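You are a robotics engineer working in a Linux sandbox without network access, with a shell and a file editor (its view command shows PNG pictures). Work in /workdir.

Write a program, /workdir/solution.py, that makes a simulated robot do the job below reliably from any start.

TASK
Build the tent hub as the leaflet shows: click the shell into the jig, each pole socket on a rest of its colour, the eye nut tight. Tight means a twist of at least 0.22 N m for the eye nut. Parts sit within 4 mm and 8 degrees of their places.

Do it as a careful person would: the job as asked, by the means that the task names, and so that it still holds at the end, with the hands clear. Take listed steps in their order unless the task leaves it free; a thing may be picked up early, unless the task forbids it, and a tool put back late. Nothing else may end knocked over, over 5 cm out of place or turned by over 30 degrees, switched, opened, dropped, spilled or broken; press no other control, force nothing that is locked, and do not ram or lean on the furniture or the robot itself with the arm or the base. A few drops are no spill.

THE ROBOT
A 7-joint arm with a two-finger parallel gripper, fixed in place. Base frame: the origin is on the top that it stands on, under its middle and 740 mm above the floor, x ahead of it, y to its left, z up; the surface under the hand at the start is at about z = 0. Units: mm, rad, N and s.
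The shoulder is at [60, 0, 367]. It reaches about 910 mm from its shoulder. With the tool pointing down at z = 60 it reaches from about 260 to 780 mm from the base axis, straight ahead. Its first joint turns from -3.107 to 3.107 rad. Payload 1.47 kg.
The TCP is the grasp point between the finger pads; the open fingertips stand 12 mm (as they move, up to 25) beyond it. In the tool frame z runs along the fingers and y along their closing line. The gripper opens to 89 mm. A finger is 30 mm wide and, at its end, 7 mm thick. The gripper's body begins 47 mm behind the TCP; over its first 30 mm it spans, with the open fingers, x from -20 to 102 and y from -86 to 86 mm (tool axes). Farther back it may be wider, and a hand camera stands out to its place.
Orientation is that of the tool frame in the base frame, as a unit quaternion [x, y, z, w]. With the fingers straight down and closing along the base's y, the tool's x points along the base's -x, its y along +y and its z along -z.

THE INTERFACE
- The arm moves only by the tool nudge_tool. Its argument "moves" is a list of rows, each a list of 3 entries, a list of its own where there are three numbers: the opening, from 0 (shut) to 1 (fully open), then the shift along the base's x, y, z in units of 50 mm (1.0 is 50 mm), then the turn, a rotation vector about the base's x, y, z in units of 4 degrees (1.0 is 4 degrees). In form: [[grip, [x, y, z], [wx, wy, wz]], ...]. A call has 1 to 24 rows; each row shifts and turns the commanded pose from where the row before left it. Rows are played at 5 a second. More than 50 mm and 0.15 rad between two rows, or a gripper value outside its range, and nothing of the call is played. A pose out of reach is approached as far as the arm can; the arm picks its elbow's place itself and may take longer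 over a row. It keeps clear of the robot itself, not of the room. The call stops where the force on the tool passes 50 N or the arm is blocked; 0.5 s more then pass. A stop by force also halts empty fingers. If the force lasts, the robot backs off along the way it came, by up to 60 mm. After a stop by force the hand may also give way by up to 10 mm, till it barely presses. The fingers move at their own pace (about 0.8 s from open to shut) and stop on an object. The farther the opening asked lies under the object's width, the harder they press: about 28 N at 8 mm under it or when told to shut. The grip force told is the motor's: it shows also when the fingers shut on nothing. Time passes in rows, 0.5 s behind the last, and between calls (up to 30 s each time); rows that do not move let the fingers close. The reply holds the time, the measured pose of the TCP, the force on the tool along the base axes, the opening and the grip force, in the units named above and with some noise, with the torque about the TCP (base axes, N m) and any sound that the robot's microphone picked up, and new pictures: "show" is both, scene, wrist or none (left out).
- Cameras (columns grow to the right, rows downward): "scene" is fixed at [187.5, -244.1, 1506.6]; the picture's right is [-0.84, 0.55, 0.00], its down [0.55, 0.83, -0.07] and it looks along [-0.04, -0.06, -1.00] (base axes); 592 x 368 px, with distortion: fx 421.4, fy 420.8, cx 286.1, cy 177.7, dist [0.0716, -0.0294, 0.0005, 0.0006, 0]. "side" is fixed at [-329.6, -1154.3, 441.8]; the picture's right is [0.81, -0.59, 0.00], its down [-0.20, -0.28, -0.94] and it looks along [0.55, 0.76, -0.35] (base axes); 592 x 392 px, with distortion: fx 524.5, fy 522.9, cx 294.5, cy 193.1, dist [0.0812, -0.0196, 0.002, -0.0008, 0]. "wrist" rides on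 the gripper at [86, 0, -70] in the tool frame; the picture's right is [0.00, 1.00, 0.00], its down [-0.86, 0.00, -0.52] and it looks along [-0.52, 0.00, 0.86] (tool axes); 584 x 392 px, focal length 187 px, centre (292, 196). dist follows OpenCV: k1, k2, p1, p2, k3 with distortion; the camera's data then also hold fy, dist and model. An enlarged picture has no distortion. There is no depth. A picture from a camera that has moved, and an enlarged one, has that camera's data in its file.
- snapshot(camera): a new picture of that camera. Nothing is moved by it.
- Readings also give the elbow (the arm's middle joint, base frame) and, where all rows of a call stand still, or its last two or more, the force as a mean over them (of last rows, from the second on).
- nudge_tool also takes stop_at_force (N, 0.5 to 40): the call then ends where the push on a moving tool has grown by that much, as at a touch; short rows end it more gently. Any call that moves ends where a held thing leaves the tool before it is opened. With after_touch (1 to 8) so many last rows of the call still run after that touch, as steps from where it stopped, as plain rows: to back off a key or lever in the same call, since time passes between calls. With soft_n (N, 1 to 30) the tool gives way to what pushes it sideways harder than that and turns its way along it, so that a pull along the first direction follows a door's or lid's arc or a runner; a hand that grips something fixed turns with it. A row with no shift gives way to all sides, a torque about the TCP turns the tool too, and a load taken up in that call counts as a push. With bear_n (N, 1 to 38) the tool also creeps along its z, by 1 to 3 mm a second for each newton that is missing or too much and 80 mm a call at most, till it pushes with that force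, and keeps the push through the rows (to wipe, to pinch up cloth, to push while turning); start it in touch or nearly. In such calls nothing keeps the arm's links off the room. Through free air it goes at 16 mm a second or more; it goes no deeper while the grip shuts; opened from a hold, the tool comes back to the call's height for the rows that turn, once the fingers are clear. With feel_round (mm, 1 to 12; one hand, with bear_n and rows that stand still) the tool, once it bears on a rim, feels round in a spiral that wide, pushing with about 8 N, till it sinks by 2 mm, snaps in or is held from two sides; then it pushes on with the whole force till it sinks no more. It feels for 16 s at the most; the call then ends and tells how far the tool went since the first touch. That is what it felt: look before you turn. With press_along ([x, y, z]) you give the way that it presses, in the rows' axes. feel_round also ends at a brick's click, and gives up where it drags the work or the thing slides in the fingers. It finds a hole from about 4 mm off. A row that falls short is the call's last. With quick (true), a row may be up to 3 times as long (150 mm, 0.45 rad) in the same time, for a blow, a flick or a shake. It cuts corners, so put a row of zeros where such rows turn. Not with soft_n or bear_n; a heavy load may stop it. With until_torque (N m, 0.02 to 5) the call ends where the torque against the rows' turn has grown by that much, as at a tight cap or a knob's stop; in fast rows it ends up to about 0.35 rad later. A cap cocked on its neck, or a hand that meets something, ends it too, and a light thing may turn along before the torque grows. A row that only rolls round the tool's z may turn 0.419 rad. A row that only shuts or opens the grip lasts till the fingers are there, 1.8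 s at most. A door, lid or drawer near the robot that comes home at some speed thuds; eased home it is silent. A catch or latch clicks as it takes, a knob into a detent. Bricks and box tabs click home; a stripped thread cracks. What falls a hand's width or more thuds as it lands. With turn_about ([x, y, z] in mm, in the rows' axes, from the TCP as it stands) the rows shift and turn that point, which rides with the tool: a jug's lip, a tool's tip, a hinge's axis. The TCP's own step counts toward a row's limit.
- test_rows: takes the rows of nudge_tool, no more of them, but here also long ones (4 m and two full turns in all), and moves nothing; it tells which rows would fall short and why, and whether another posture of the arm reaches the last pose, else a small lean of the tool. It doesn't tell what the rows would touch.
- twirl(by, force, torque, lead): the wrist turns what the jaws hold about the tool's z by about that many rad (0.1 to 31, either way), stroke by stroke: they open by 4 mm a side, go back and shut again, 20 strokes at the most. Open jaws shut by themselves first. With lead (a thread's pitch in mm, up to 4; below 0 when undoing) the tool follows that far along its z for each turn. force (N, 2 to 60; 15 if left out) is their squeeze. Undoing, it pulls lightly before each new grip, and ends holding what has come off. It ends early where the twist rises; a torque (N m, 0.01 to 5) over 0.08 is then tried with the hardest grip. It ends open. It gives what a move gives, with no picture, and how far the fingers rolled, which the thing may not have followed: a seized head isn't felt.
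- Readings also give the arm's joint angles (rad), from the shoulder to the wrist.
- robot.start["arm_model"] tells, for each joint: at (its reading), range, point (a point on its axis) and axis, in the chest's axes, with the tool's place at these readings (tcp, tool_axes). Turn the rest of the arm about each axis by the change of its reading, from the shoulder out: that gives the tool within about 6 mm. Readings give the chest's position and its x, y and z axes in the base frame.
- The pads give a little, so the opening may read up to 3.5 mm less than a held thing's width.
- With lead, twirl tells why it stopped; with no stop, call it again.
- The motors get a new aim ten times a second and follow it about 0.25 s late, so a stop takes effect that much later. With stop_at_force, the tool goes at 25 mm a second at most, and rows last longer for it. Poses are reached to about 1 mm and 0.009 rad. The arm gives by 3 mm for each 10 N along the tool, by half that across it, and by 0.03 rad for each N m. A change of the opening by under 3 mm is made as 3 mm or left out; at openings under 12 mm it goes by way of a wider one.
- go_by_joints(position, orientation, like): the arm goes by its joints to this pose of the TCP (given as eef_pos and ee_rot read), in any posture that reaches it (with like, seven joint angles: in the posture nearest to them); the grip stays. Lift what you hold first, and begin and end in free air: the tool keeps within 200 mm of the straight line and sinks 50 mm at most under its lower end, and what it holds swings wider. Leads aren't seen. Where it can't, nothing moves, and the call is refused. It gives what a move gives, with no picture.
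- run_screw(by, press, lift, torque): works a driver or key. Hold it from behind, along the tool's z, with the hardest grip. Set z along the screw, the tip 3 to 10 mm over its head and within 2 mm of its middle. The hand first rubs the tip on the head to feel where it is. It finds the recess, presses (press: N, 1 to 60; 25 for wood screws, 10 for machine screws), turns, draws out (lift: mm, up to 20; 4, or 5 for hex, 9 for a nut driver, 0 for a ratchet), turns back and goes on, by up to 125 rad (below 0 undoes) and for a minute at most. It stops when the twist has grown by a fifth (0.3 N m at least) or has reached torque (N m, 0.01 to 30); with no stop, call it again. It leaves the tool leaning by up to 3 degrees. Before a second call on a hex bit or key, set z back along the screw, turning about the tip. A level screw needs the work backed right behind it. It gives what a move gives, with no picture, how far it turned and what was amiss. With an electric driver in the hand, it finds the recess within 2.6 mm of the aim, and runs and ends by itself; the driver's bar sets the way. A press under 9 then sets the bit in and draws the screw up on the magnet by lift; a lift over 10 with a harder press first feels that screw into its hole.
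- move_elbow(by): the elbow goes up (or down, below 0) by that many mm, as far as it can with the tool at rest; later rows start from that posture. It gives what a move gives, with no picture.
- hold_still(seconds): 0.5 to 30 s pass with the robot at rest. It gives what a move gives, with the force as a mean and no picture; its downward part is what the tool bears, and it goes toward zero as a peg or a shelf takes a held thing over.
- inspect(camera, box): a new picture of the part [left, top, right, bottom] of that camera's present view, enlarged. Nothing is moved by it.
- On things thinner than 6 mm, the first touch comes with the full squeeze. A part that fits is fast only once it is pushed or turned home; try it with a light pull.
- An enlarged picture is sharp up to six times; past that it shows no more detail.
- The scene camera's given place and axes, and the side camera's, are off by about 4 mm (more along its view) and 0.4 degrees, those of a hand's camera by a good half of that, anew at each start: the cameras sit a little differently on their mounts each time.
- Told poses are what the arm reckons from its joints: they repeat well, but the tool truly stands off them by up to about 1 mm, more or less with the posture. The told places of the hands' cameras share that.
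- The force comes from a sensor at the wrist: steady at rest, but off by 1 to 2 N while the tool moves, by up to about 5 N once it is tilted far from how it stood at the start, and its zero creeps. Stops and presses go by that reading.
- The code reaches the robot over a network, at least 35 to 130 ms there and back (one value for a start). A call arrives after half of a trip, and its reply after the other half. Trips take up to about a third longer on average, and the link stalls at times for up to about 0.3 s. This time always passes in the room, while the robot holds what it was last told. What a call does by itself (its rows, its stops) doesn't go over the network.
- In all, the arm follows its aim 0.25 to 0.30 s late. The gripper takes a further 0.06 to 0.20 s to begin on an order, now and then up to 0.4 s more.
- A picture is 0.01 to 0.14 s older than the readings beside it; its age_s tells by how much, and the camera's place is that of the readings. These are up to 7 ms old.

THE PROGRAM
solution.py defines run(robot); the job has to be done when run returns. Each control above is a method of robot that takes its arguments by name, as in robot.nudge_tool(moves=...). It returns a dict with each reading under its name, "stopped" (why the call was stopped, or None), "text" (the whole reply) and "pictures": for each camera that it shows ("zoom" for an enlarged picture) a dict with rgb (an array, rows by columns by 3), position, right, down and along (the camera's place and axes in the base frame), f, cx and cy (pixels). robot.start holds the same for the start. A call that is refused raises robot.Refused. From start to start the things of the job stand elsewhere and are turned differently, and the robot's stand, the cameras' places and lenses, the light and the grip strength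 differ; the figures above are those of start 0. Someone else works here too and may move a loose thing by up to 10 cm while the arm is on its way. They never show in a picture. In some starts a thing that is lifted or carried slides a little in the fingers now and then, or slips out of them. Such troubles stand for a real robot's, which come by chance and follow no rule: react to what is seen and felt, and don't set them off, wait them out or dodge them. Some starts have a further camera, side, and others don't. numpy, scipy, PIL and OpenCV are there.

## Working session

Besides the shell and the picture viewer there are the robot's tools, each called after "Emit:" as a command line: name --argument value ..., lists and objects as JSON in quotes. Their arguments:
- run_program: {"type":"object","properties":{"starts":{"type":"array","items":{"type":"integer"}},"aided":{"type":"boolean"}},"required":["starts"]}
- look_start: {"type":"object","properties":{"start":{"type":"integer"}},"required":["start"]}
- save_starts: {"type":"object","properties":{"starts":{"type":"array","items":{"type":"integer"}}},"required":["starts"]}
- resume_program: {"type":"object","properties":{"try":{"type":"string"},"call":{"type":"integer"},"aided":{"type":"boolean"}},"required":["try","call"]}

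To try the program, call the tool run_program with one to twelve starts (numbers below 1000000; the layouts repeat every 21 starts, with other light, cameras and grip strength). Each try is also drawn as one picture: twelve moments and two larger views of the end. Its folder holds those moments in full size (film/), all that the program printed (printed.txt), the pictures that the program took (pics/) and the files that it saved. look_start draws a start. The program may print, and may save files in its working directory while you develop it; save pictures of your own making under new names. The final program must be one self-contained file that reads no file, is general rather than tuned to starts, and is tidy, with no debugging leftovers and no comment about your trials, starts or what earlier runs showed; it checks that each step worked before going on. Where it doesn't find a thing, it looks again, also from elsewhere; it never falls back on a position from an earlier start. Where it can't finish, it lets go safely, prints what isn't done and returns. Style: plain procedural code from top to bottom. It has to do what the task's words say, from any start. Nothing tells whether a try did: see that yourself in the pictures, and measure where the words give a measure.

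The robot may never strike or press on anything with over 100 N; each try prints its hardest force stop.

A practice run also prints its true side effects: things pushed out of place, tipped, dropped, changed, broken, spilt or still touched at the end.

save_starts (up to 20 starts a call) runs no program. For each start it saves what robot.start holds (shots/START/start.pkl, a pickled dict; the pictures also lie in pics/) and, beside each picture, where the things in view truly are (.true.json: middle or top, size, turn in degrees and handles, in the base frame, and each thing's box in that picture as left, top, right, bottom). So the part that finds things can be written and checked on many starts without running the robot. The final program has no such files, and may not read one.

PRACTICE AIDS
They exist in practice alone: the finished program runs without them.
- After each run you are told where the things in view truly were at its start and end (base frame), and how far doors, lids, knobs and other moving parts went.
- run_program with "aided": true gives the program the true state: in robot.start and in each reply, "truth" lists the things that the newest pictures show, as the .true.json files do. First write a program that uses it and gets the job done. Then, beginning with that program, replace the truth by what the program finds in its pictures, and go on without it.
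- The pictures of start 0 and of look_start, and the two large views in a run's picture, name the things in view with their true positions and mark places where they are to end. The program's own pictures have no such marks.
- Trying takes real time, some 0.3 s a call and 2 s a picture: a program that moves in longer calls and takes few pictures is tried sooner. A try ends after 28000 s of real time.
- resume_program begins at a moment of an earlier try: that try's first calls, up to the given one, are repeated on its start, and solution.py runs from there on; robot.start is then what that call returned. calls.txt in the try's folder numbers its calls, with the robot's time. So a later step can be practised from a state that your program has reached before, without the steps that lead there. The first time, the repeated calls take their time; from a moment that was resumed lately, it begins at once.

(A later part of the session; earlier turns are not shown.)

```bash
cd /workdir/dev; cat p6_find.py p7_task.py
```

```text
# ---------------------------------------------------------------- knowing where things are

# The parts in the leaflet's order: how many there are, and the mark above which a sighting is trusted.
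PARTS = {'shell': (1, 0.36), 'buffer ring': (1, 0.6), 'red socket': (2, 0.45), 'blue socket': (4, 0.45),
         'cover': (1, 0.66), 'washer': (1, 0.57), 'eye nut': (1, 0.41)}
FLAT = [20, 20, 0.05, 0.001, 0.001, 0.3]


def station(place, spin=0, pitch=0):
    """The tool pointing down, its camera turned by the spin from outward and raised by the pitch (degrees)."""
    return (frame(place, (heading(outward(place)) + spin * DEG) * Z) @ frame(turn=np.pi * X) @ frame(turn=pitch * DEG * Y))


def jig_pose():
    return things_named('jig')[0]['pose']


def grounded(places):
    """The places, set on the table, the jig or the socket rest."""
    places = places * [1, 1, 0]
    for thing in things_named('jig') + things_named('socket rest'):
        plate = MODELS[thing['name']]['shape'][:1]
        places[depth(plate, put(inv(thing['pose']), places + Z)) < 0, 2] = plate[0]['corners'][:, 2].max()
    return places


def find_jig(robot):
    """Look for the jig from above the start, then from further places. Gives its rough pose and the views."""
    views = []
    lift(robot, max(380 - state['tool'][2, 3], 0))
    first = state['tool']
    for swing, inward in ((0, 0), (0, 1), (25, 1), (-25, 1), (55, 1), (-55, 1)):
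        if inward:
            place = SHOULDER + put(frame(turn=swing * DEG * Z), 330 * outward(first[:3, 3])) + 420 * Z
            travel(robot, station(place, (heading(first[:3, 0]) - heading(outward(first[:3, 3]))) / DEG))
        views += [take(robot, camera, np.zeros(2), 1) for camera in ('scene', 'wrist')]
        fits = [fit([view], 'jig', pose, FLAT, (8, 5, 3, 2)) for view in views[-2:]
                for _, pose in search([view], 'jig', grid(800, 6) + SHOULDER, 6)]
        if fits and max(good for _, good in fits) > 0.33:
            return max(fits, key=lambda result: result[1])[0], views
    raise RuntimeError('the jig was not found')


def learn_room(robot):
    """Find the jig and the leaflet, calibrate the wrist camera on the jig and read the colours of its rests."""
    jig, views = find_jig(robot)
    centre = jig[:3, 3]
    spin = np.angle(np.exp(1j * (heading(state['tool'][:3, 0]) - heading(outward(state['tool'][:3, 3]))))) / DEG
    travel(robot, station(centre + 380 * Z, spin))
    places = grid(300, 8)
    for spin, pitch in ((0, 18), (80, 15), (-80, 15), (150, 15)):
        travel(robot, station(centre + 380 * Z, spin, pitch))
        views += [take(robot, camera, np.zeros(2), 1) for camera in ('scene', 'wrist')]
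        found = search(views[-5:], 'leaflet', centre + places[np.linalg.norm(places, axis=1) > 125], 8, facing=centre)
        leaflet = fit(views[-5:], 'leaflet', found[0][1], FLAT, (12, 8, 5, 3))[0]
        if max(quality(view, 'leaflet', leaflet) * share_seen(view, 'leaflet', leaflet) for view in views) > 0.33:
            break
    else:
        raise RuntimeError('the leaflet was not found')
    state['things'] += [dict(name='leaflet', pose=leaflet), dict(name='jig', pose=jig)]

    close = []
    for spin, pitch, height in ((0, 18, 150), (-95, 0, 130), (95, 0, 130), (0, 0, 90)):
        if travel(robot, station(centre + height * Z, spin, pitch)):
            close.append(look(robot, put(jig, corners_of('jig')), 25))
    found = search(close, 'jig', centre + grid(36, 3), 3) if len(close) > 2 else []
    if found:
        jig, state['fix']['wrist'] = calibrate(close, found[0][1])
    if not found or np.median([quality(view, 'jig', jig) for view in close]) < 0.25:
        raise RuntimeError('the jig could not be measured')
    things_named('jig')[0]['pose'] = jig
    rests = put(jig, 104 * around(SIXTHS[:, None] + np.linspace(-0.12, 0.12, 7)) + 17 * Z)
    colours = np.sum([sample(view['rgb'], project(view, rests)) * in_sight(view, rests)[..., None] for view in close], (0, 2))
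    reds = np.argsort(colours[:, 2] / colours[:, 0])[:2]
    state['rests'] = ['red socket' if i in reds else 'blue socket' for i in range(6)]


def missing():
    return [name for name, (count, _) in PARTS.items() if len(things_named(name)) < count]


def forget(thing):
    state['things'] = others(thing)
    state['lost at'] = middle_of(thing['name'], thing['pose'])


def overlaps(name, pose):
    """Whether a part at this pose would be where another one is known to be."""
    def inside(a, b):
        return np.mean(depth(MODELS[a[0]]['shape'], put(inv(a[1]) @ b[1], MODELS[b[0]]['painted'])) < 5) > 0.3
    return any(inside((t['name'], t['pose']), (name, pose)) or inside((name, pose), (t['name'], t['pose']))
               for t in state['things'] if t['name'] in PARTS)


def adopt(sightings, lowest):
    for mark, name, pose in sorted(sightings, key=lambda sighting: -sighting[0]):
        middle = middle_of(name, pose)
        doubted = any(name == other and np.linalg.norm((middle - place)[:2]) < 15 for other, place in state['doubted'])
        if mark > lowest + 0.1 * doubted and name in missing() and not overlaps(name, pose):
            state['things'].append(dict(name=name, pose=pose))
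            if abs(middle[2]) < 12 and not grounded(middle[None])[0, 2]:
                state['table'].append(middle)


def scan(view):
    """Sightings of the missing parts in a view, as (mark, name, pose)."""
    places = jig_pose()[:3, 3] + grid(640, 3)
    places = places[(radius(places) < 950) & in_sight(view, places)]
    sightings = []
    for name in missing():
        for score, pose in search([view], name, grounded(places), 3, count=2 * PARTS[name][0] + 1):
            pose, good = fit([view], name, pose, [5, 5, 0.3, 0.01, 0.01, 0.3], (4, 3, 2, 1.5))
            sightings.append(((score + good) / 2 - PARTS[name][1] - max(0.85 - share_seen(view, name, pose), 0), name, pose))
    return sightings


def find_board(view):
    """Keep the best sighting of the socket rest, which is in the way of the fingers."""
    places = grid(480, 6)
    for score, pose in search([view], 'socket rest', jig_pose()[:3, 3] + places[np.linalg.norm(places, axis=1) > 170], 6):
        pose, good = fit([view], 'socket rest', pose, FLAT, (8, 5, 3, 2))
        if (score + good) / 2 > max([0.42] + [t['mark'] for t in things_named('socket rest')]):
            state['things'] = [t for t in state['things'] if t['name'] != 'socket rest']
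            state['things'].append(dict(name='socket rest', pose=pose, mark=(score + good) / 2))


def survey(robot, sightings):
    """Look over the table from above the jig, with one camera and then the other, till no part is missing."""
    centre = jig_pose()[:3, 3]
    for spin, pitch, camera in ((0, 2, 'wrist'), (0, 22, 'wrist'), (0, -18, 'wrist'), (0, -18, 'scene'),
                                (90, 10, 'wrist'), (-90, 10, 'wrist'), (-90, 10, 'scene'), (160, 10, 'wrist')):
        board_sure = state.get('surveyed') or any(t['mark'] > 0.55 for t in things_named('socket rest'))
        if not missing() and board_sure:
            break
        if not travel(robot, station(centre + 380 * Z, spin, pitch)):
            continue
        if not board_sure:
            find_board(take(robot, camera, np.zeros(2), 1))
        whole = camera_view(camera)
        if camera == 'wrist':
            tiles = [(whole['size'] * [x, 0.25], 2.1) for x in (0.5, 0.24, 0.76)]
        else:
            tiles = [(project(whole, centre) + [x, y], 2.7) for y in (0, -105, 105) for x in (-88, 88)]
        for pixel, zoom in tiles:
            if missing():
                sightings += scan(take(robot, camera, pixel, zoom))
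                adopt(sightings, 0)
    adopt(sightings, -0.1)
    state['surveyed'] = True


def seek(robot):
    """Look for the missing parts round the place where one was lost, then over the whole table."""
    place, state['lost at'], sightings = state['lost at'], None, []
    for spin in (0, 90, -90, 160) if place is not None else ():
        pose = station(place * [1, 1, 0] + 230 * Z, spin)
        pose = moved(pose, -70 * pose[:3, 0])
        pose = moved(pose, (np.clip(radius(pose[:3, 3]), 300, 660) - radius(pose[:3, 3])) * outward(pose[:3, 3]))
        state['opening'] = 89
        if missing() and travel(robot, pose):
            stay(robot)
            sightings += scan(look(robot, place[None] * [1, 1, 0], 140))
            adopt(sightings, 0)
    survey(robot, sightings)


def refit(view, thing, reach):
    """The best pose of a thing near where it was, and the quality of that fit."""
    name, pose = thing['name'], thing['pose']
    starts = [pose]
    if name == 'socket rest':
        starts = [pose @ frame(x * X, turn * Z) for x in (0, -41, 41) for turn in (0, np.pi)]
    elif reach:
        starts += [p for _, p in search([view], name, grounded(middle_of(name, pose) + grid(reach, 2)), 2, count=3)]
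    fits = [fit([view], name, start, [5, 5, 0.05, 0.002, 0.002, 0.3], (5, 3, 2, 1.2, 0.8)) for start in starts]
    pose, good = max(fits, key=lambda result: result[1])
    if name != 'socket rest':
        loose, better = fit([view], name, pose, [5, 5, 5, 0.2, 0.2, 0.2], (5, 4, 3, 2, 1.5, 1, 0.8))
        sunk = put(loose, corners_of(name))[:, 2].min() < -2
        if better > good + (0.2 if sunk else 0.06):
            return moved(loose, -min(put(loose, corners_of(name))[:, 2].min(), 0) * Z), better
    return pose, good


def examine(robot, thing):
    """Look closely at a loose part and at its neighbours. A part that isn't there is forgotten."""
    name = thing['name']
    view = look(robot, put(thing['pose'], corners_of(name)), 40)
    pose, good = refit(view, thing, 30)
    if good < 0.28 or share_seen(view, name, pose) < 0.4:
        state['doubted'].append((name, middle_of(name, thing['pose'])))
        forget(thing)
        return False
    thing['pose'] = pose
    for other in others(thing):
        if other['name'] in (*PARTS, 'socket rest') and not other.get('seated') and share_seen(view, other['name'], other['pose']) > 0.45:
            pose, good = refit(view, other, 0)
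            if good > 0.35:
                other['pose'] = pose
    return True


def alike(pose, seat):
    return np.linalg.norm((pose - seat)[:3, 3]) < 3.5 and pose[:3, 2] @ seat[:3, 2] > np.cos(6 * DEG)


def in_place(robot, thing, seat):
    """Whether a picture shows the part in its seat."""
    name = thing['name']
    view = look(robot, put(seat, corners_of(name)), 20)
    view['screens'] += [(MODELS[t['name']]['shape'], t['pose']) for t in others(thing) if t.get('seated')]
    view['edges only'] = True
    pose, good = fit([view], name, seat, [3, 3, 0.2, 0.01, 0.01, 0.05], (4, 3, 2, 1.2, 0.8))
    return good > 0.3 and alike(pose, seat)


def examine_held(robot):
    """Measure how the held part sits in the fingers. Tells whether it was seen there."""
    name, pose = state['held']['name'], inv(state['grip'])
    view = look(robot, put(state['tool'] @ pose, corners_of(name)), 10)
    stretch = np.diag([1, GRIPS[name][0] / state['width'] if name == 'buffer ring' else 1, 1, 1])
    view.update({'pose': stretch @ state['mount'] @ state['fix']['wrist'], 'edges only': True,
                 'screens': [(hand_shape(state['width'])[1:], stretch)]})
    snug, good = fit([view], name, pose, [0.2] * 3 + [0.005] * 3, (1.5, 1, 0.7, 0.5))
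    shifts, pad = grid(15, 1.5)[:, [0, 2, 1]], (fingertip(state['width']) - 5) * Z
    starts = []
    for pitch in np.arange(-30, 31, 6) * DEG:
        turned = frame(pad, pitch * Y) @ frame(-pad) @ pose
        scores = agreement(view, name, turned, shifts, 1.5)
        starts.append((scores.max(), moved(turned, shifts[scores.argmax()])))
    slid, better = max((fit([view], name, start, [1, 0.5, 1, 0.02, 0.05, 0.05], (2.5, 1.5, 1, 0.7, 0.5))
                        for start in (pose, max(starts, key=lambda start: start[0])[1])), key=lambda result: result[1])
    if max(good, better) > 0.25:
        state['grip'] = inv(slid if better > good + 0.1 else snug)
    return max(good, better) > 0.25


# ---------------------------------------------------------------- handling the parts

HOVER = 58
# How high over its place a part is lined up, just before it can meet anything.
ENTRY = {'shell': 12, 'buffer ring': 46, 'red socket': 20, 'blue socket': 20, 'cover': 37, 'washer': 19, 'eye nut': 12}


def holding():
    return state['held'] is not None and abs(state['width'] - state['held_width']) < 5 and state['reply']['grasp_force'] > 3


def grasp(robot, thing):
    """Shut the fingers on the part between them, gently on rubber. Tells whether it is there."""
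    width, height, _ = GRIPS[kind_of(thing)]
    set_opening(robot, width - 4 if thing['name'] == 'buffer ring' else 0)
    part = inv(state['tool']) @ thing['pose']
    part[1, 3] -= put(part, height * Z)[1]
    state.update(held=thing, held_width=width, grip=inv(part))
    if not holding():
        state['held'] = None
    return holding()


def found_seated(thing):
    """Mark a part that needs no push or twist as seated, if it lies in one of its seats."""
    if thing['name'] not in ('shell', 'eye nut'):
        for pose in seats_for(thing['name']):
            if alike(thing['pose'], pose):
                thing.update(pose=pose, seated=True)
    return 'seated' in thing


def pick(robot, thing, errand):
    """Go over a part, look at it closely and take it. Tells whether it is in the hand."""
    seen = False
    for _ in range(5):
        _, pose, joints, opening = plan_pick(thing, errand)
        if pose is None:
            return False
        hover = moved(pose, HOVER * Z)
        shift, turn = gap(state['tool'], hover)
        state['opening'] = opening
        if seen and np.linalg.norm(shift) < 45 and np.linalg.norm(turn) < 0.5:
            break
        if travel(robot, hover, joints):
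            stay(robot)
            seen = examine(robot, thing)
            if not seen or found_seated(thing):
                return False
    else:
        return False
    move(robot, [hover])
    if abs(state['width'] - opening) > 1.5:
        stay(robot)
    if move(robot, [moved(pose, 20 * Z)], 10, stop_at_force=6) and not lift(robot, pose[2, 3] - state['tool'][2, 3], step=3, stop_at_force=5):
        lift(robot, 1)
    if state['tool'][2, 3] < pose[2, 3] + 4 and grasp(robot, thing):
        lift(robot, 35, step=10)
        return True
    set_opening(robot, opening)
    lift(robot, HOVER)
    return False


def let_go(robot):
    """Open the fingers and draw them up, noting where the part was left."""
    state['held']['pose'] = state['tool'] @ inv(state['grip'])
    state['held'] = None
    set_opening(robot, state['held_width'] + 8)
    lift(robot, HOVER, step=12)


def carry(robot, errand):
    """Bring the held part over its target and measure it there. Gives the target, or None."""
    targets, looked = targets_for(state['held'], errand), False
    for _ in range(5):
        choices = set_down_choices(state['held_width'], state['grip'], targets)
        if not choices or not holding():
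            return None
        _, target, joints = min(choices, key=lambda choice: choice[0] + 0.5 * abs(choice[2][6] - state['joints'][6]))
        hover = moved(target @ state['grip'], HOVER * Z)
        shift, turn = gap(state['tool'], hover)
        if looked and np.linalg.norm(shift) < 25 and np.linalg.norm(turn) < 0.3:
            return target
        looked = travel(robot, hover, joints) and holding()
        if looked:
            examine_held(robot)
    return None


def height_over(target):
    return (state['tool'] @ inv(state['grip']) - target)[2, 3]


def set_down(robot, target, entry):
    """Line the held part up at the entry height and lower it till it touches."""
    pose = target @ state['grip']
    above = moved(pose, entry * Z)
    move(robot, [moved(pose, HOVER * Z)])
    if move(robot, [above], 10, stop_at_force=8):
        settle(robot, above, target[:3, 3] + entry * Z)
        lift(robot, -entry - 3, step=2.2, stop_at_force=4)


def put_on_table(robot, errand):
    """Stand the held part up, or lay it down, on a free spot."""
    for _ in range(3):
        target = carry(robot, errand)
        if target is None:
            return
        set_down(robot, target, 12)
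        if holding() and height_over(target) < 5:
            state['held']['shifted'] = True
            return let_go(robot)


def push(robot, thing):
    """Slide a part into the open with the shut fingers. Tells whether that could be tried."""
    for seen in (False, True):
        plan = plan_push(thing)
        state['opening'] = 0
        if plan is None or not travel(robot, moved(plan[0], HOVER * Z), plan[1]):
            return False
        stay(robot)
        if not seen and not examine(robot, thing):
            return False
    first, _, last = plan
    if move(robot, [first], 5, stop_at_force=5):
        move(robot, [last], 4, stop_at_force=8)
        thing['pose'] = moved(thing['pose'], 0.7 * (state['tool'] - first)[:3, 3] * [1, 1, 0])
        move(robot, [moved(state['aim'], -4 * unit((last - first)[:3, 3]))])
    lift(robot, HOVER, step=12)
    return True


def is_fast(robot):
    """Take the load off the held part and try it with a light pull."""
    lift(robot, state['tool'][2, 3] - state['aim'][2, 3])
    return not lift(robot, 6, step=1, stop_at_force=5) and holding()


def click_in(robot):
    """Press the shell home. Tells whether it holds."""
    for force in (28, 38):
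        lift(robot, -0.45 * force, step=1, stop_at_force=force)
        if is_fast(robot):
            return True
        lift(robot, -9, step=1.5, stop_at_force=4)
    return False


def seat(robot):
    """Put the held part in its place on the jig and let go. Tells whether it is there."""
    thing, name = state['held'], state['held']['name']
    for _ in range(3):
        target = carry(robot, 'seat')
        if target is None:
            return False
        set_down(robot, target, ENTRY[name])
        if height_over(target) > 3 and 'socket' not in name and holding():
            stay(robot, 2, bear_n=8, feel_round=3, press_along=[0, 0, -1])
        if -4 < height_over(target) < (5 if 'socket' in name else 3) and holding() and (name != 'shell' or click_in(robot)):
            break
        lift(robot, HOVER - height_over(target), step=10)
    else:
        return False
    let_go(robot)
    state['aim'] = state['tool']
    if name == 'shell':
        jig_pose()[:2, 3] = target[:2, 3] = (target[:2, 3] + thing['pose'][:2, 3]) / 2
    if name == 'buffer ring':
        target = seats_for(name)[0]
    if in_place(robot, thing, target):
        thing.update(pose=target, seated=True)
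    return 'seated' in thing


def next_errand(loose):
    """The loose part that is easiest to go on with, and what to do with it."""
    plans = []
    for thing in loose:
        errand = 'stand' if kind_of(thing) == 'eye nut' else 'seat'
        plans.append((plan_pick(thing, errand)[0], thing, errand))
    cost, thing, errand = min(plans, key=lambda plan: plan[0])
    if cost < 14 or np.isfinite(cost) and thing.get('shifted'):
        return thing, errand
    shift, other = min(((plan_pick(t, 'shift')[0], t) for t in loose), key=lambda plan: plan[0])
    if np.isfinite(shift):
        return other, 'shift'
    return thing, errand if np.isfinite(cost) else 'push'


def handle(robot, thing, errand):
    """Do one errand with a part. A part that slips away or can't be got at is forgotten, to be looked for anew."""
    if errand == 'push':
        if not push(robot, thing):
            forget(thing)
    elif pick(robot, thing, errand):
        if errand == 'seat':
            seat(robot)
        if holding():
            put_on_table(robot, 'shift' if errand == 'seat' else errand)
        if holding():
            raise RuntimeError(f"the {thing['name']} could not be set down")
        if state['held']:
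            thing['pose'], state['held'] = state['tool'] @ inv(state['grip']), None
            forget(thing)


def mount(robot, name):
    """Bring all parts of one kind into their places."""
    count = PARTS[name][0]
    for _ in range(10 + 4 * count):
        loose = [t for t in things_named(name) if 'seated' not in t]
        if not loose and name not in missing():
            return
        if state['lost at'] is not None or not loose:
            seek(robot)
        else:
            handle(robot, *next_errand(loose))
    raise RuntimeError(f'the {name} could not be fitted')


def begin(robot):
    start, wrist = robot.start, robot.start['pictures']['wrist']
    state.clear()
    state['bias'] = np.zeros(3)
    note(start)
    state['bias'] = wrist['position'] - put(state['tool'], WRIST_CAMERA)
    note(start)
    state.update(arm=start['arm_model'], chest=frame(start['chest position']), aim=state['tool'], opening=89.0,
                 held=None, refused=[], doubted=[], table=[], things=[dict(name='stand', pose=np.eye(4))],
                 cameras=start['pictures'], fix={camera: np.eye(4) for camera in start['pictures']},
                 mount=inv(state['tool']) @ axes_of(wrist))
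    state['lost at'] = None
```

```bash
cd /workdir/dev; cat p3_vision.py
```

```text
# ---------------------------------------------------------------- finding things in pictures

def axes_of(picture):
    pose = frame(picture['position'])
    pose[:3, :3] = Rotation.from_matrix(np.array([picture[k] for k in ('right', 'down', 'along')]).T).as_matrix()
    return pose


def view_of(picture, pose, screens=()):
    """A picture with its camera's pose and the (shape, pose) pairs that may hide things in it."""
    rgb = cv2.GaussianBlur(picture['rgb'].astype(np.float32), (0, 0), 0.8)
    return dict(rgb=rgb, tone=np.sqrt(rgb / 255), pose=pose, f=picture['f'], screens=list(screens),
                centre=np.array([picture['cx'], picture['cy']]) - 0.5, size=np.array(rgb.shape[1::-1]))


def project(view, points):
    local = put(inv(view['pose']), points)
    return view['centre'] + view['f'] * local[..., :2] / np.maximum(local[..., 2:], 1)


def pixel_size(view, point):
    return max(put(inv(view['pose']), point)[2], 30) / view['f']


def sample(image, pixels, border=cv2.BORDER_CONSTANT):
    pixels = np.asarray(pixels, np.float32).clip(-9999, 9999)
    return cv2.remap(image, pixels, None, cv2.INTER_LINEAR, borderMode=border)


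def in_sight(view, points):
    pixels = project(view, points)
    seen = np.all((pixels > 2) & (pixels < view['size'] - 3), axis=-1)
    for shape, pose in view['screens']:
        seen[seen] = ~hidden(shape, put(inv(pose), points[seen]), put(inv(pose), view['pose'][:3, 3]))
    return seen


def edges_of(view, name, pose, step):
    """A thing's outline in the base frame, where it lies in the picture, and its direction there."""
    points, ways = outline(MODELS[name]['shape'], put(inv(pose), view['pose'][:3, 3]), step)
    points, ahead = put(pose, points), put(pose, points + ways)
    pixels = project(view, points)
    return points, pixels, unit(project(view, ahead) - pixels)


def tinted(name, rgb):
    """Whether these colours can be those of the thing."""
    red, green, blue = np.moveaxis(rgb + 4, -1, 0)
    grey = np.maximum(red, blue) < 1.5 * np.minimum(red, blue)
    return {'red socket': (red > 1.65 * green) & (green - blue < 0.3 * (red - blue)),
            'blue socket': blue > 1.35 * red,
            'buffer ring': (green > 1.7 * blue) & (red < 1.6 * green),
            'washer': (red > 1.3 * blue) & (green > 1.15 * blue) | (red > 225),
            'jig': (red > 1.3 * blue) & (green > 1.1 * blue) | (blue > 200) & (red > 250),
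            'socket rest': (red > 1.3 * blue) & (green > 1.1 * blue) | (blue > 200) & (red > 250),
            'shell': (np.abs(red - blue) < 0.4 * green + 14) & (green < 125)}.get(name, grey)


def edge_field(view, blur):
    """Per pixel, the strength of the edge there times the cosine and sine of twice its angle."""
    key = ('field', round(blur * 2))
    if key not in view:
        scale = max(round(blur * 2) / 2, 1)
        tone = cv2.GaussianBlur(view['tone'], (0, 0), 0.5 * scale)
        gx, gy = (cv2.Sobel(tone, cv2.CV_32F, i, 1 - i, scale=scale / 4) for i in (1, 0))
        tensor = np.dstack([(gy * gy - gx * gx).sum(2), -2 * (gx * gy).sum(2), (gx * gx + gy * gy).sum(2)])
        tensor = cv2.GaussianBlur(tensor, (0, 0), 0.6 * scale)
        view[key] = tensor[..., :2] / (tensor[..., 2:] + 0.06 ** 2)
    return view[key]


def agreement(view, name, pose, shifts, grain):
    """How well the picture's edges agree with the thing's outline at each shift of the pose."""
    size = MODELS[name]['size']
    points, _, ways = edges_of(view, name, pose, max(size / 12, 2))
    if not len(points):
        return np.zeros(len(shifts))
    keep = np.linspace(0, len(points) - 1, min(len(points), int(40 + size))).astype(int)
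    points, (u, v) = points[keep], ways[keep].T
    field = edge_field(view, 0.8 * grain / pixel_size(view, points.mean(0)))
    camera = inv(view['pose'])
    local = put(camera, points).astype(np.float32) + (shifts @ camera[:3, :3].T).astype(np.float32)[:, None]
    found = sample(field, view['centre'].astype(np.float32) + view['f'] * local[..., :2] / np.maximum(local[..., 2:], 1))
    return (found[..., 0] @ (u * u - v * v) + found[..., 1] @ (2 * u * v)) / len(points)


def grid(radius, step):
    line = np.arange(-int(radius / step), int(radius / step) + 1) * step
    points = np.stack(np.meshgrid(line, line, [0.0]), -1).reshape(-1, 3)
    return points[np.linalg.norm(points, axis=1) <= radius]


def search(views, name, places, grain, lying=None, count=1, facing=None):
    """The best (score, pose) pairs of a thing that lies at one of the places, turned any way or facing a point."""
    thing, view = MODELS[name], views[-1]
    lying = thing['lying'] if lying is None else lying
    places = places[np.any([in_sight(v, places + 10 * Z) for v in views], axis=0)]
    turns = np.arange(0, thing['repeat'] or 1e-6, 1.5 * grain / thing['size'])
    cell_size = 0.25 * min(v['pose'][2, 3] for v in views)
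    cells = np.floor(places[:, 0] / cell_size) * 1000 + np.floor(places[:, 1] / cell_size)
    results = []
    for cell, turn in product(np.unique(cells), turns):
        middle = places[cells == cell].mean(0)
        pose, shifts = frame(middle, turn * Z) @ lying, places[cells == cell] - middle
        if facing is not None and unit(facing - middle) @ pose[:3, 1] > -0.5:
            continue
        if len(thing['painted']):
            colours = sample(view['rgb'], project(view, put(pose, thing['painted'][::2]) + shifts[:, None]))
            shifts = shifts[(tinted(name, colours) & colours.any(-1)).mean(1) > 0.55]
        if len(shifts):
            scores = np.mean([agreement(v, name, pose, shifts, grain) for v in views], axis=0)
            results += [(scores[i], moved(pose, shifts[i])) for i in np.argsort(-scores)[:1 if len(turns) > 1 else 8]]
    best = []
    for score, pose in sorted(results, key=lambda result: -result[0]):
        if len(best) < count and all(np.linalg.norm(middle_of(name, pose) - middle_of(name, other)) > 15 for _, other in best):
            best.append((score, pose))
    return best


def middle_of(name, pose):
    return put(pose, inv(MODELS[name]['lying'])[:3, 3] * Z)


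def measure(view, name, pose, reach):
    """Match the outline with the nearest edges. Gives, for each point that is in sight, its place,
    the direction across the outline, how far the edge lies that way (mm) and the edge's weight."""
    scale = pixel_size(view, middle_of(name, pose))
    points, pixels, ways = edges_of(view, name, pose, max(1.2, 3 * scale))
    seen = in_sight(view, points)
    points, pixels, ways = points[seen], pixels[seen], ways[seen]
    if len(points) < 12:
        return np.zeros((0, 3)), np.zeros((0, 3)), np.zeros(0), np.zeros(0)
    across = ways[:, ::-1] * [1, -1]
    span = int(np.clip(reach / scale, 2, 30))
    steps = np.arange(-span - 2, span + 3)
    left, mid, right = (sample(view['tone'], (pixels + a * ways)[:, None] + steps[:, None] * across[:, None],
                               cv2.BORDER_REPLICATE) for a in (-1.5, 0, 1.5))
    profile = (left + mid + right) / 3
    slope = np.linalg.norm(profile[:, 2:] - profile[:, :-2], axis=-1)
    inner = slope[:, 1:-1]
    crooked = np.linalg.norm(right - left, axis=-1)[:, 2:-2]
    strength = (inner >= slope[:, 2:]) * (inner >= slope[:, :-2]) * inner / (inner + crooked + 0.035)
    row, best = np.arange(len(points)), (strength * np.exp(-(steps[2:-2] / span) ** 2)).argmax(1)
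    a, b, c = slope[row, best], slope[row, best + 1], slope[row, best + 2]
    offset = steps[2:-2][best] + np.clip(0.5 * (a - c) / (a - 2 * b + c - 1e-9), -0.5, 0.5)
    local = put(inv(view['pose']), points)
    normal = np.column_stack([across, -(across * local[:, :2]).sum(1) / local[:, 2]])
    length = np.linalg.norm(normal, axis=1)
    normal = normal @ view['pose'][:3, :3].T / length[:, None]
    return points, normal, offset * local[:, 2] / view['f'] / length, strength[row, best]


def solve(slopes, offsets, weights, slack, drift, reach):
    """Robust least squares, with each unknown held to its first value within its slack."""
    step, hold = np.zeros(len(slack)), 1 / np.asarray(slack, float) ** 2
    for _ in range(6):
        w = weights / (1 + ((offsets - slopes @ step) / max(reach / 3, 0.2)) ** 2)
        step = np.linalg.solve(slopes.T @ (slopes * w[:, None]) + np.diag(hold), slopes.T @ (w * offsets) - hold * drift)
    return step


def fit(views, name, pose, slack, reaches=(3, 2, 1.2, 0.8, 0.6)):
    """Refine a pose on the edges in the views. The slack tells how far it may shift (mm) and turn
    (rad) along the three axes. Gives the pose and the share of its outline that the last view shows."""
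    drift = np.zeros(6)
    for reach in reaches:
        pivot = middle_of(name, pose)
        points, normals, offsets, weights = map(np.concatenate, zip(*(measure(v, name, pose, reach) for v in views)))
        if not len(points):
            return pose, 0
        slopes = np.hstack([normals, np.cross(points - pivot, normals)])
        step = solve(slopes, offsets, weights * 300 * len(views) / len(points), slack, drift, reach)
        pose = frame(pivot + step[:3], step[3:]) @ frame(-pivot) @ pose
        drift += step
    return pose, quality(views[-1], name, pose)


def quality(view, name, pose):
    """From 0 to 1: how well the edges and the colour in the view bear out this pose."""
    tolerance = max(0.7, 1.2 * pixel_size(view, middle_of(name, pose)))
    _, _, offsets, weights = measure(view, name, pose, 2 * tolerance)
    painted = put(pose, MODELS[name]['painted'])
    painted = painted[in_sight(view, painted)]
    if not len(offsets):
        return 0
    good = np.mean(weights * np.exp(-(offsets / tolerance) ** 2))
    if len(painted) < 3 or view.get('edges only'):
        return good
    return good if tinted(name, sample(view['rgb'], project(view, painted)[None])).mean() >= 0.5 else 0.6 * good


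def calibrate(views, jig):
    """Fit the jig's pose and the error of the camera's mount together, on views from several sides."""
    told, fix, drift = [view['pose'] for view in views], np.eye(4), np.zeros(12)
    for reach in (8, 6, 4, 3, 2, 1.5, 1, 1):
        parts = []
        for view, pose in zip(views, told):
            view['pose'] = pose @ fix
            points, normals, offsets, weights = measure(view, 'jig', jig, reach)
            axes, eye = view['pose'][:3, :3], view['pose'][:3, 3]
            parts.append((np.hstack([normals, np.cross(points - jig[:3, 3], normals),
                                     -normals @ axes, -np.cross(points - eye, normals) @ axes]), offsets, weights))
        step = solve(*map(np.concatenate, zip(*parts)), [20, 20, 0.01, 1e-5, 1e-5, 0.2] + [3] * 3 + [0.006] * 3, drift, reach)
        jig, fix, drift = moved(jig, step[:3], step[3:6]), fix @ frame(step[6:9], step[9:]), drift + step
    for view, pose in zip(views, told):
        view['pose'] = pose @ fix
    return jig, fix


def share_seen(view, name, pose):
    points = edges_of(view, name, pose, MODELS[name]['size'] / 10)[0]
    return in_sight(view, points).sum() / max(len(points), 1)
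```

```bash
cd /workdir/dev; cat p4_plan.py
```

```text
# ---------------------------------------------------------------- the arm's reach and the room around it

SHOULDER = np.array([60.0, 0, 0])
state = {}


def frames(places, turns):
    poses = np.tile(np.eye(4), (len(turns), 1, 1))
    poses[:, :3, :3] = Rotation.from_rotvec(turns).as_matrix()
    poses[:, :3, 3] = places
    return poses


def put_all(poses, points):
    return points @ poses[:, :3, :3].transpose(0, 2, 1) + poses[:, None, :3, 3]


def arm_at(joints):
    """For rows of joint angles: the tool's pose, and a point on each joint's axis and its direction."""
    arm, pose, points, axes = state['arm'], np.tile(state['chest'], (len(joints), 1, 1)), [], []
    for angles, at, point, axis in zip(joints.T, arm['at'], arm['point'], arm['axis']):
        points.append(pose[:, :3, :3] @ point + pose[:, :3, 3])
        axes.append(pose[:, :3, :3] @ axis)
        pose = pose @ frames(point, np.outer(angles - at, axis)) @ frame(-np.array(point))
    tool = frame(arm['tcp'], Rotation.from_matrix(np.transpose(arm['tool_axes'])).as_rotvec())
    return pose @ tool, np.stack(points, 1), np.stack(axes, 1)


def postures(poses, seeds=None):
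    """Joint angles for tool poses, and a cost for each: high near the limits, infinite out of reach."""
    low, high = np.transpose(state['arm']['range'])
    joints = np.zeros((len(poses), 7)) + ([0, 0.4, 0, 2.1, 0, 0.6, 0] if seeds is None else seeds)
    if seeds is None:
        joints[:, 0] = heading((poses[:, :3, 3] - 200 * poses[:, :3, 2] - SHOULDER).T)
        joints[:, 6] = np.angle(np.exp(1j * (joints[:, 0] - heading(poses[:, :3, 1].T) - np.pi / 2)))
    for turn in range(30):
        tool, points, axes = arm_at(joints)
        error = np.hstack([(poses[:, :3, 3] - tool[:, :3, 3]) / 300,
                           Rotation.from_matrix(poses[:, :3, :3] @ tool[:, :3, :3].transpose(0, 2, 1)).as_rotvec()])
        slopes = np.dstack([np.cross(axes, tool[:, None, :3, 3] - points) / 300, axes])
        square = slopes.transpose(0, 2, 1) @ slopes
        pull = -joints * [0, 0, 0.2, 0, 0.2, 0, 0] * (turn < 20 and seeds is None)
        rest = error[..., None] - slopes.transpose(0, 2, 1) @ pull[..., None]
        step = pull + (slopes @ np.linalg.solve(square + 0.002 * np.eye(6), rest))[..., 0]
        joints = np.clip(joints + step / np.maximum(np.abs(step).max(1, keepdims=True) / 0.4, 1), low + 0.08, high - 0.08)
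    strain = np.column_stack([-0.6 - joints[:, 1], 0.9 - joints[:, 3], joints[:, 3] - 2.75, np.abs(joints[:, 4]) - 1,
                              np.abs(joints[:, 2]) - 0.35, 0.3 * (np.abs(joints[:, 6]) - 1.6),
                              8 * (0.1 - np.linalg.eigvalsh(square)[:, 0].clip(0) ** 0.5)])
    return joints, np.where(np.abs(error).max(1) < 0.002, ((strain.clip(0) / 0.3) ** 2).sum(1), np.inf)


def room_near(centre, cell, things):
    """For each of some heights, a map of the level distance to whatever stands higher."""
    origin = centre[:2] - 256 * cell
    solids = [put(t['pose'], s['corners']) for t in things for s in MODELS[t['name']]['shape']]
    solids = [c for c in solids if np.all(c[:, :2].max(0) > origin) and np.all(c[:, :2].min(0) < origin + 512 * cell)]
    levels = np.unique([0, *range(20, 280, 30), *(np.ceil(c[:, 2].max() * 2 - 0.01) / 2 for c in solids)]).clip(0)
    maps = [np.zeros((512, 512), np.float32)]
    for level in levels:
        free = np.ones((512, 512), np.uint8)
        for corners in solids:
            above = corners[:, 2] > level + 0.01
            if above.any():
                high, low = corners[above, None], corners[~above]
                cut = low + (level - low[:, 2:]) / (high[..., 2:] - low[:, 2:]) * (high - low)
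                points = np.vstack([corners[above], cut.reshape(-1, 3)])[:, :2]
                cv2.fillConvexPoly(free, cv2.convexHull(np.int32(np.round((points - origin) / cell))), 0)
        maps.append(cv2.distanceTransform(free, cv2.DIST_L2, 3).clip(0, 999) * cell)
    return dict(origin=origin, cell=cell, levels=levels, maps=np.array(maps))


def clearance(room, points, margins):
    """For each row of points, the least room to the side beyond their margins (below 0: blocked)."""
    column, row = np.moveaxis(np.round((points[..., :2] - room['origin']) / room['cell']).astype(int).clip(0, 511), -1, 0)
    return (room['maps'][np.searchsorted(room['levels'], points[..., 2] - margins), row, column] - margins).min(-1)


def hand_clearance(room, poses, width, spare=0):
    points = []
    for s in hand_shape(width):
        points += [np.linspace(a, b, 10) for a, b in s['lines']]
        points += [(s['corners'] + s['corners'][:, None]).reshape(-1, 3) / 2]
    points = np.unique(np.vstack(points).round(1), axis=0)
    margins = 1 + spare + 0.07 * (fingertip(width) - points[:, 2])
    return clearance(room, put_all(poses, points), margins)


def arm_clearance(joints):
    """The room between the forearm or wrist and the table, the leaflet or what stands on the jig."""
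    points = arm_at(joints)[1]
    points = np.concatenate([np.linspace(points[:, a], points[:, b], 7, axis=1) for a, b in ((3, 5), (5, 6))], axis=1)
    room = points[..., 2] - 25
    for thing in state['things']:
        if thing['name'] in ('leaflet', 'shell'):
            room = np.minimum(room, depth(MODELS[thing['name']]['shape'], put(inv(thing['pose']), points)))
    return room.min(1) - 70


def outward(place):
    return unit((place - SHOULDER) * [1, 1, 0])


def radius(places):
    return np.linalg.norm((places - SHOULDER)[..., :2], axis=-1)


def things_named(name):
    return [t for t in state['things'] if t['name'] == name]


def others(thing):
    return [t for t in state['things'] if t is not thing]


def rated(poses, costs, room, width):
    """Tool poses that are clear and in reach, as (cost, index, joints), the cheapest first."""
    free = hand_clearance(room, poses, width)
    costs = costs + np.where(free < 0, np.inf, 3 / (1 + free.clip(0) / 1.5))
    for refused in state['refused']:
        costs[np.abs((poses - refused)[:, :3] / [0.15, 0.15, 0.15, 70]).max((1, 2)) < 1] = np.inf
    keep = np.flatnonzero(np.isfinite(costs))
    if not len(keep):
        return []
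    joints, strain = postures(poses[keep])
    costs = costs[keep] + strain + np.where(arm_clearance(joints) < 0, np.inf, 0)
    return [(costs[i], keep[i], joints[i]) for i in np.argsort(costs) if np.isfinite(costs[i])]


def legs_between(ends, angles):
    """Poses and joint angles from one end to the other, so close that the tool keeps its height between them."""
    bow = np.abs(arm_at(angles.mean(0)[None])[0][0] - ends.mean(0))[:3, 3] @ [0.15, 0.15, 1]
    angles = np.linspace(*angles, int(np.sqrt(bow / 35)) + 2)
    poses = arm_at(angles)[0]
    poses[:, 2, 3] = np.linspace(*ends[:, 2, 3], len(poses))
    poses[[0, -1]] = ends
    return poses, *postures(poses, angles)


def route(goal, joints, load):
    """The lowest way to the goal: straight up and, if need be, away from the robot, across in legs that the
    joints run, and down again. Gives the poses of these three parts. The load is points in the tool's axes."""
    start, things = state['tool'], others(state['held'])
    room, open_room = (room_near((start[:3, 3] + goal[:3, 3]) / 2, 4, some)
                       for some in (things, [t for t in things if t['name'] != 'stand']))
    near = radius(np.array([start[:3, 3], goal[:3, 3]])) < 300
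    for height in np.arange(min(start[2, 3], goal[2, 3]), 480, 15):
        raised = np.array([moved(pose, max(height - pose[2, 3], 0) * Z) for pose in (start, goal)])
        for out in (0, 70, 130) if near.any() else (0,):
            ends = np.array([moved(pose, out * close * outward(pose[:3, 3])) for pose, close in zip(raised, near)])
            angles, costs = postures(np.vstack([ends, raised]), [state['joints'], joints] * 2)
            if np.isinf(costs[1::2]).any() or np.isinf(costs[::2]).any() and (out or height > start[2, 3]):
                continue
            poses, angles, costs = legs_between(ends, angles[:2])
            path = np.vstack([np.linspace(a, b, 40) for a, b in zip(angles, angles[1:])])
            across, slides = arm_at(path)[0], np.vstack(np.linspace(raised, ends, 12))
            rise, slid, carried = (put_all(tools, load) for tools in (np.linspace(start, raised[0], 10), slides, across))
            if np.isfinite(costs[1:]).all() and min(
                    hand_clearance(room, across, state['width'], 10).min(), arm_clearance(path).min(),
                    hand_clearance(room, slides, state['width'], -3).min(), clearance(open_room, slid, 5).min(),
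                    clearance(room, carried, 14).min(), depth(MODELS['stand']['shape'], np.vstack([rise, slid])).min() - 3) > 0:
                return [raised[0], ends[0]], list(zip(poses[1:], angles[1:])), [raised[1], goal]
    return None


# ---------------------------------------------------------------- choosing grips and places

# Width between the pads, height of the grip on the part, and how far below that the fingers may reach.
GRIPS = {'shell': (13.8, 42, 9), 'buffer ring': (36, 13, 4.5), 'cover': (38, 12, 6), 'washer': (29.8, 5.5, 4),
         'red socket': (17.8, 9, 7), 'blue socket': (17.8, 9, 7), 'eye nut': (38.8, 32, 5.8), 'standing nut': (8, 32, 11)}


def kind_of(thing):
    return 'standing nut' if thing['name'] == 'eye nut' and thing['pose'][2, 2] > 0.9 else thing['name']


def grip_at(point, closing, pitch, width, opening, below):
    """The tool's pose with the pads' lowest corner so far below the point, and a cost for how little
    of the pads bears on the part."""
    down = unit(np.cross(closing, np.cross(-Z, closing)))
    along = np.cos(pitch) * down + np.sin(pitch) * np.cross(closing, down)
    side = np.cross(closing, along)
    below -= (opening / 2 + 7) * abs(closing[2])
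    inset = min(15.5, below / (2 * abs(side[2]) + 1e-6))
    deep = (below - inset * abs(side[2])) / max(-along[2], 0.1)
    pose = np.eye(4)
    pose[:3] = np.column_stack([side, closing, along,
                                point + np.sign(side[2]) * (15.5 - inset) * side - (fingertip(width) - deep) * along])
    return pose, (12 / deep + 6 / inset + 3 * (1 + along[2]) if deep > 1.8 else np.inf)


def grips_on(thing, opening):
    """All the ways to take a part where it lies: tool poses and their costs."""
    name, pose = kind_of(thing), thing['pose']
    width, height, below = GRIPS[name]
    pitches = np.arange(-42, 43, 7) * DEG
    if 'socket' in name:
        level = unit(np.cross(pose[:3, 2], Z))
        grips = [(put(pose, at * Z), side * put(frame(turn=roll * DEG * pose[:3, 2]), level), pitch, 0.1 * abs(at - 6))
                 for at in (-8, -1, 5, 10, 22, 34, 45) for side in (-1, 1) for roll in (-10, -5, 0, 5, 10) for pitch in pitches]
    elif name == 'eye nut':
        grips = [(put(pose, height * Z), side * pose[:3, 0], pitch, 0) for side in (-1, 1) for pitch in np.arange(-64, 65, 4) * DEG]
    elif name == 'standing nut':
        grips = [(put(pose, height * Z), side * pose[:3, 1], pitch, 3 * abs(pitch)) for side in (-1, 1) for pitch in pitches]
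    else:
        grips = [(put(pose, height * Z), pose[:3, :3] @ way, pitch, 0) for way in around(np.arange(36) * 10 * DEG) for pitch in pitches]
    poses, costs = zip(*(grip_at(*grip[:3], width, opening, below) for grip in grips))
    return np.array(poses), np.array(costs) + [grip[3] for grip in grips]


def seats_for(name):
    """The poses in which the part is in its place on the jig."""
    jig = things_named('jig')[0]['pose']
    if 'socket' not in name:
        return [jig @ frame({'shell': 4.2, 'buffer ring': 18.2, 'cover': 36.2, 'washer': 53.7, 'eye nut': 61.4}[name] * Z)]
    seats = [jig @ frame(turn=angle * Z) @ frame([69, 0, 26], 91.5 * DEG * Y)
             for angle, colour in zip(SIXTHS, state['rests']) if colour == name]
    return [seat for seat in seats if all(np.linalg.norm((t['pose'] - seat)[:3, 3]) > 20
                                          for t in state['things'] if t.get('seated'))]


def spun(poses, step):
    return np.array([pose @ frame(turn=angle * DEG * Z) for pose in poses for angle in range(0, 360, step)])


def free_spots(thing):
    """Places on the table, between the jig and where parts have lain, that have room around them."""
    jig = things_named('jig')[0]['pose'][:3, 3]
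    spots = np.array([(jig + share * (place - jig)) * [1, 1, 0] for place in state['table'] for share in (1, 0.8, 0.6)])
    room = room_near(jig, 4, others(thing))
    free = clearance(room, spots[:, None] + 2 * Z, 0)
    cost = np.abs(radius(spots) - 490) / 60 + 150 / (free - MODELS[thing['name']]['size']).clip(1)
    return spots[np.argsort(cost)[:6]]


def targets_for(thing, errand):
    """The part's poses for an errand, their costs and the room around them. The errand is to 'seat' it,
    to 'stand' it up on the table or to 'shift' it to a free spot."""
    name = thing['name']
    if errand == 'seat':
        poses = spun(seats_for(name), {'shell': 60, 'red socket': 5, 'blue socket': 5}.get(name, 15))
        poses[:, 2, 3] += 8.5 * (name == 'buffer ring')
        return poses, np.zeros(len(poses)), room_near(poses[:, :3, 3].mean(0), 1, others(thing))
    attitudes = [(resting_pose(thing), 0)]
    if errand == 'stand':
        attitudes = [(frame(12 * abs(np.sin(lean)) * Z, lean * X), 12 * abs(lean)) for lean in np.arange(-12, 13, 6) * DEG]
    poses, costs = map(np.array, zip(*[(frame(spot, turn * DEG * Z) @ attitude, cost + 0.3 * rank)
                                       for rank, spot in enumerate(free_spots(thing))
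                                       for attitude, cost in attitudes for turn in range(0, 360, 20)]))
    if name == 'eye nut' and errand == 'shift':
        pointing = (poses[:, :3, 2] * outward(poses[:, :3, 3])).sum(1)
        costs += 20 * (1 - np.abs(pointing)) + np.abs(radius(poses[:, :3, 3]) - 520 + 90 * pointing) / 40
    return poses, costs, room_near(poses[:, :3, 3].mean(0), 2.5, others(thing))


def resting_pose(thing):
    """The part as it would rest on the table at the origin, with the same side up."""
    lying = MODELS[thing['name']]['lying']
    up = thing['pose'][2, :3]
    if 'socket' in thing['name']:
        return lying @ frame(turn=(np.pi - heading(up)) * Z)
    return lying @ frame(turn=np.pi * Z * (up @ lying[2, :3] < 0))


def set_down_choices(width, grip, targets):
    """Where the part, held with the tool at this pose in its own axes, can be let go:
    (cost, its pose, joint angles), the best first."""
    poses, costs, room = targets
    tools = poses @ grip
    keep = np.flatnonzero((tools[:, 2, 2] < -0.3) & (np.abs(tools[:, 2, 1]) < 0.35))
    costs = costs + 6 * (1 + tools[:, 2, 2]) + 30 * tools[:, 2, 1] ** 2
    return [(cost, poses[keep[i]], joints) for cost, i, joints in rated(tools[keep], costs[keep], room, width + 7)]


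def plan_pick(thing, errand):
    """The best grip on the part with which the errand can be done: (cost, tool pose, joint angles, opening)."""
    name, picks = kind_of(thing), []
    room, targets = room_near(thing['pose'][:3, 3], 1, others(thing)), targets_for(thing, errand)
    for extra, penalty in ((12, 0), (6.5, 1.5)):
        opening = GRIPS[name][0] + extra
        poses, costs = grips_on(thing, opening)
        picks += [(cost + penalty, poses[i], joints, opening) for cost, i, joints in rated(poses, costs, room, opening)]
    best, tried = (np.inf, None, None, None), []
    for cost, pose, joints, opening in sorted(picks, key=lambda pick: pick[0]):
        grip = inv(thing['pose']) @ pose
        kind = grip[:3, 1:].ravel() if name == 'eye nut' else grip[2, [0, 2, 3]]
        if cost + 0.5 > best[0]:
            break
        if not any(np.abs(kind - other).max() < 0.03 for other in tried):
            tried.append(kind)
            choices = set_down_choices(GRIPS[name][0], grip, targets)
            if choices and cost + 0.5 * choices[0][0] < best[0]:
                best = (cost + 0.5 * choices[0][0], pose, joints, opening)
    return best


def plan_push(thing):
    """A way to slide a part that can't be gripped into the open with the shut fingers:
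    (the tool's first pose, its joint angles, its last pose), or None."""
    name, pose = thing['name'], thing['pose']
    middle, core = middle_of(name, pose), put(pose, MODELS[name]['painted'])
    room, full_room = (room_near(middle, 1, things) for things in (others(thing), state['things']))
    fixed_room = room_near(middle, 1, [t for t in others(thing) if t['name'] not in GRIPS or t.get('seated')])
    turns = np.array([0, 8, -8, 180, 188, 172] if 'socket' in name else range(0, 360, 15)) * DEG
    ways = []
    for way in around(heading(pose[:3, 2]) + turns):
        track = core + np.linspace(5, 55, 8)[:, None, None] * way
        if clearance(fixed_room, track, 2).min() > 0:
            end = middle + 55 * way
            ways.append((150 / (clearance(room, track[-1] * [1, 1, 0] + 4 * Z, 0) + 15)
                         + max(radius(end) - 650, 250 - radius(end), 0) / 15, way))
    options = []
    for cost, way in sorted(ways, key=lambda option: option[0])[:5]:
        rear = middle + way * ((put(pose, corners_of(name)) - middle) @ way).min()
        for quarter, lean, height, back in product(range(4), (0, -18, 18, -36, 36), (3, 10, 14), (14, 24, 34)):
            tool = (frame(turn=lean * DEG * np.cross(Z, outward(middle))) @ frame(turn=(heading(way) + quarter * np.pi / 2) * Z)
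                    @ frame(turn=np.pi * X))
            tips = put(tool, [(x, y, fingertip(0)) for x in (-15.5, 15.5) for y in (-7, 7)])
            tool[:3, 3] = (rear - back * way - tips.mean(0)) * [1, 1, 0] + (height - tips[:, 2].min()) * Z
            if height < middle[2] + 6:
                options.append((tool, moved(tool, (back + 45) * way), cost + abs(lean) / 15 + height / 10 + back / 20 + quarter % 2 * -0.5))
    if not options:
        return None
    firsts, lasts, costs = map(np.array, zip(*options))
    for share in (0.33, 0.67, 1):
        costs[hand_clearance(fixed_room, firsts + share * (lasts - firsts), 0) < 0] = np.inf
    for _, i, joints in rated(firsts, costs, full_room, 0):
        if np.isfinite(postures(lasts[i:i + 1], joints)[1][0]):
            return firsts[i], joints, lasts[i]
    return None
```

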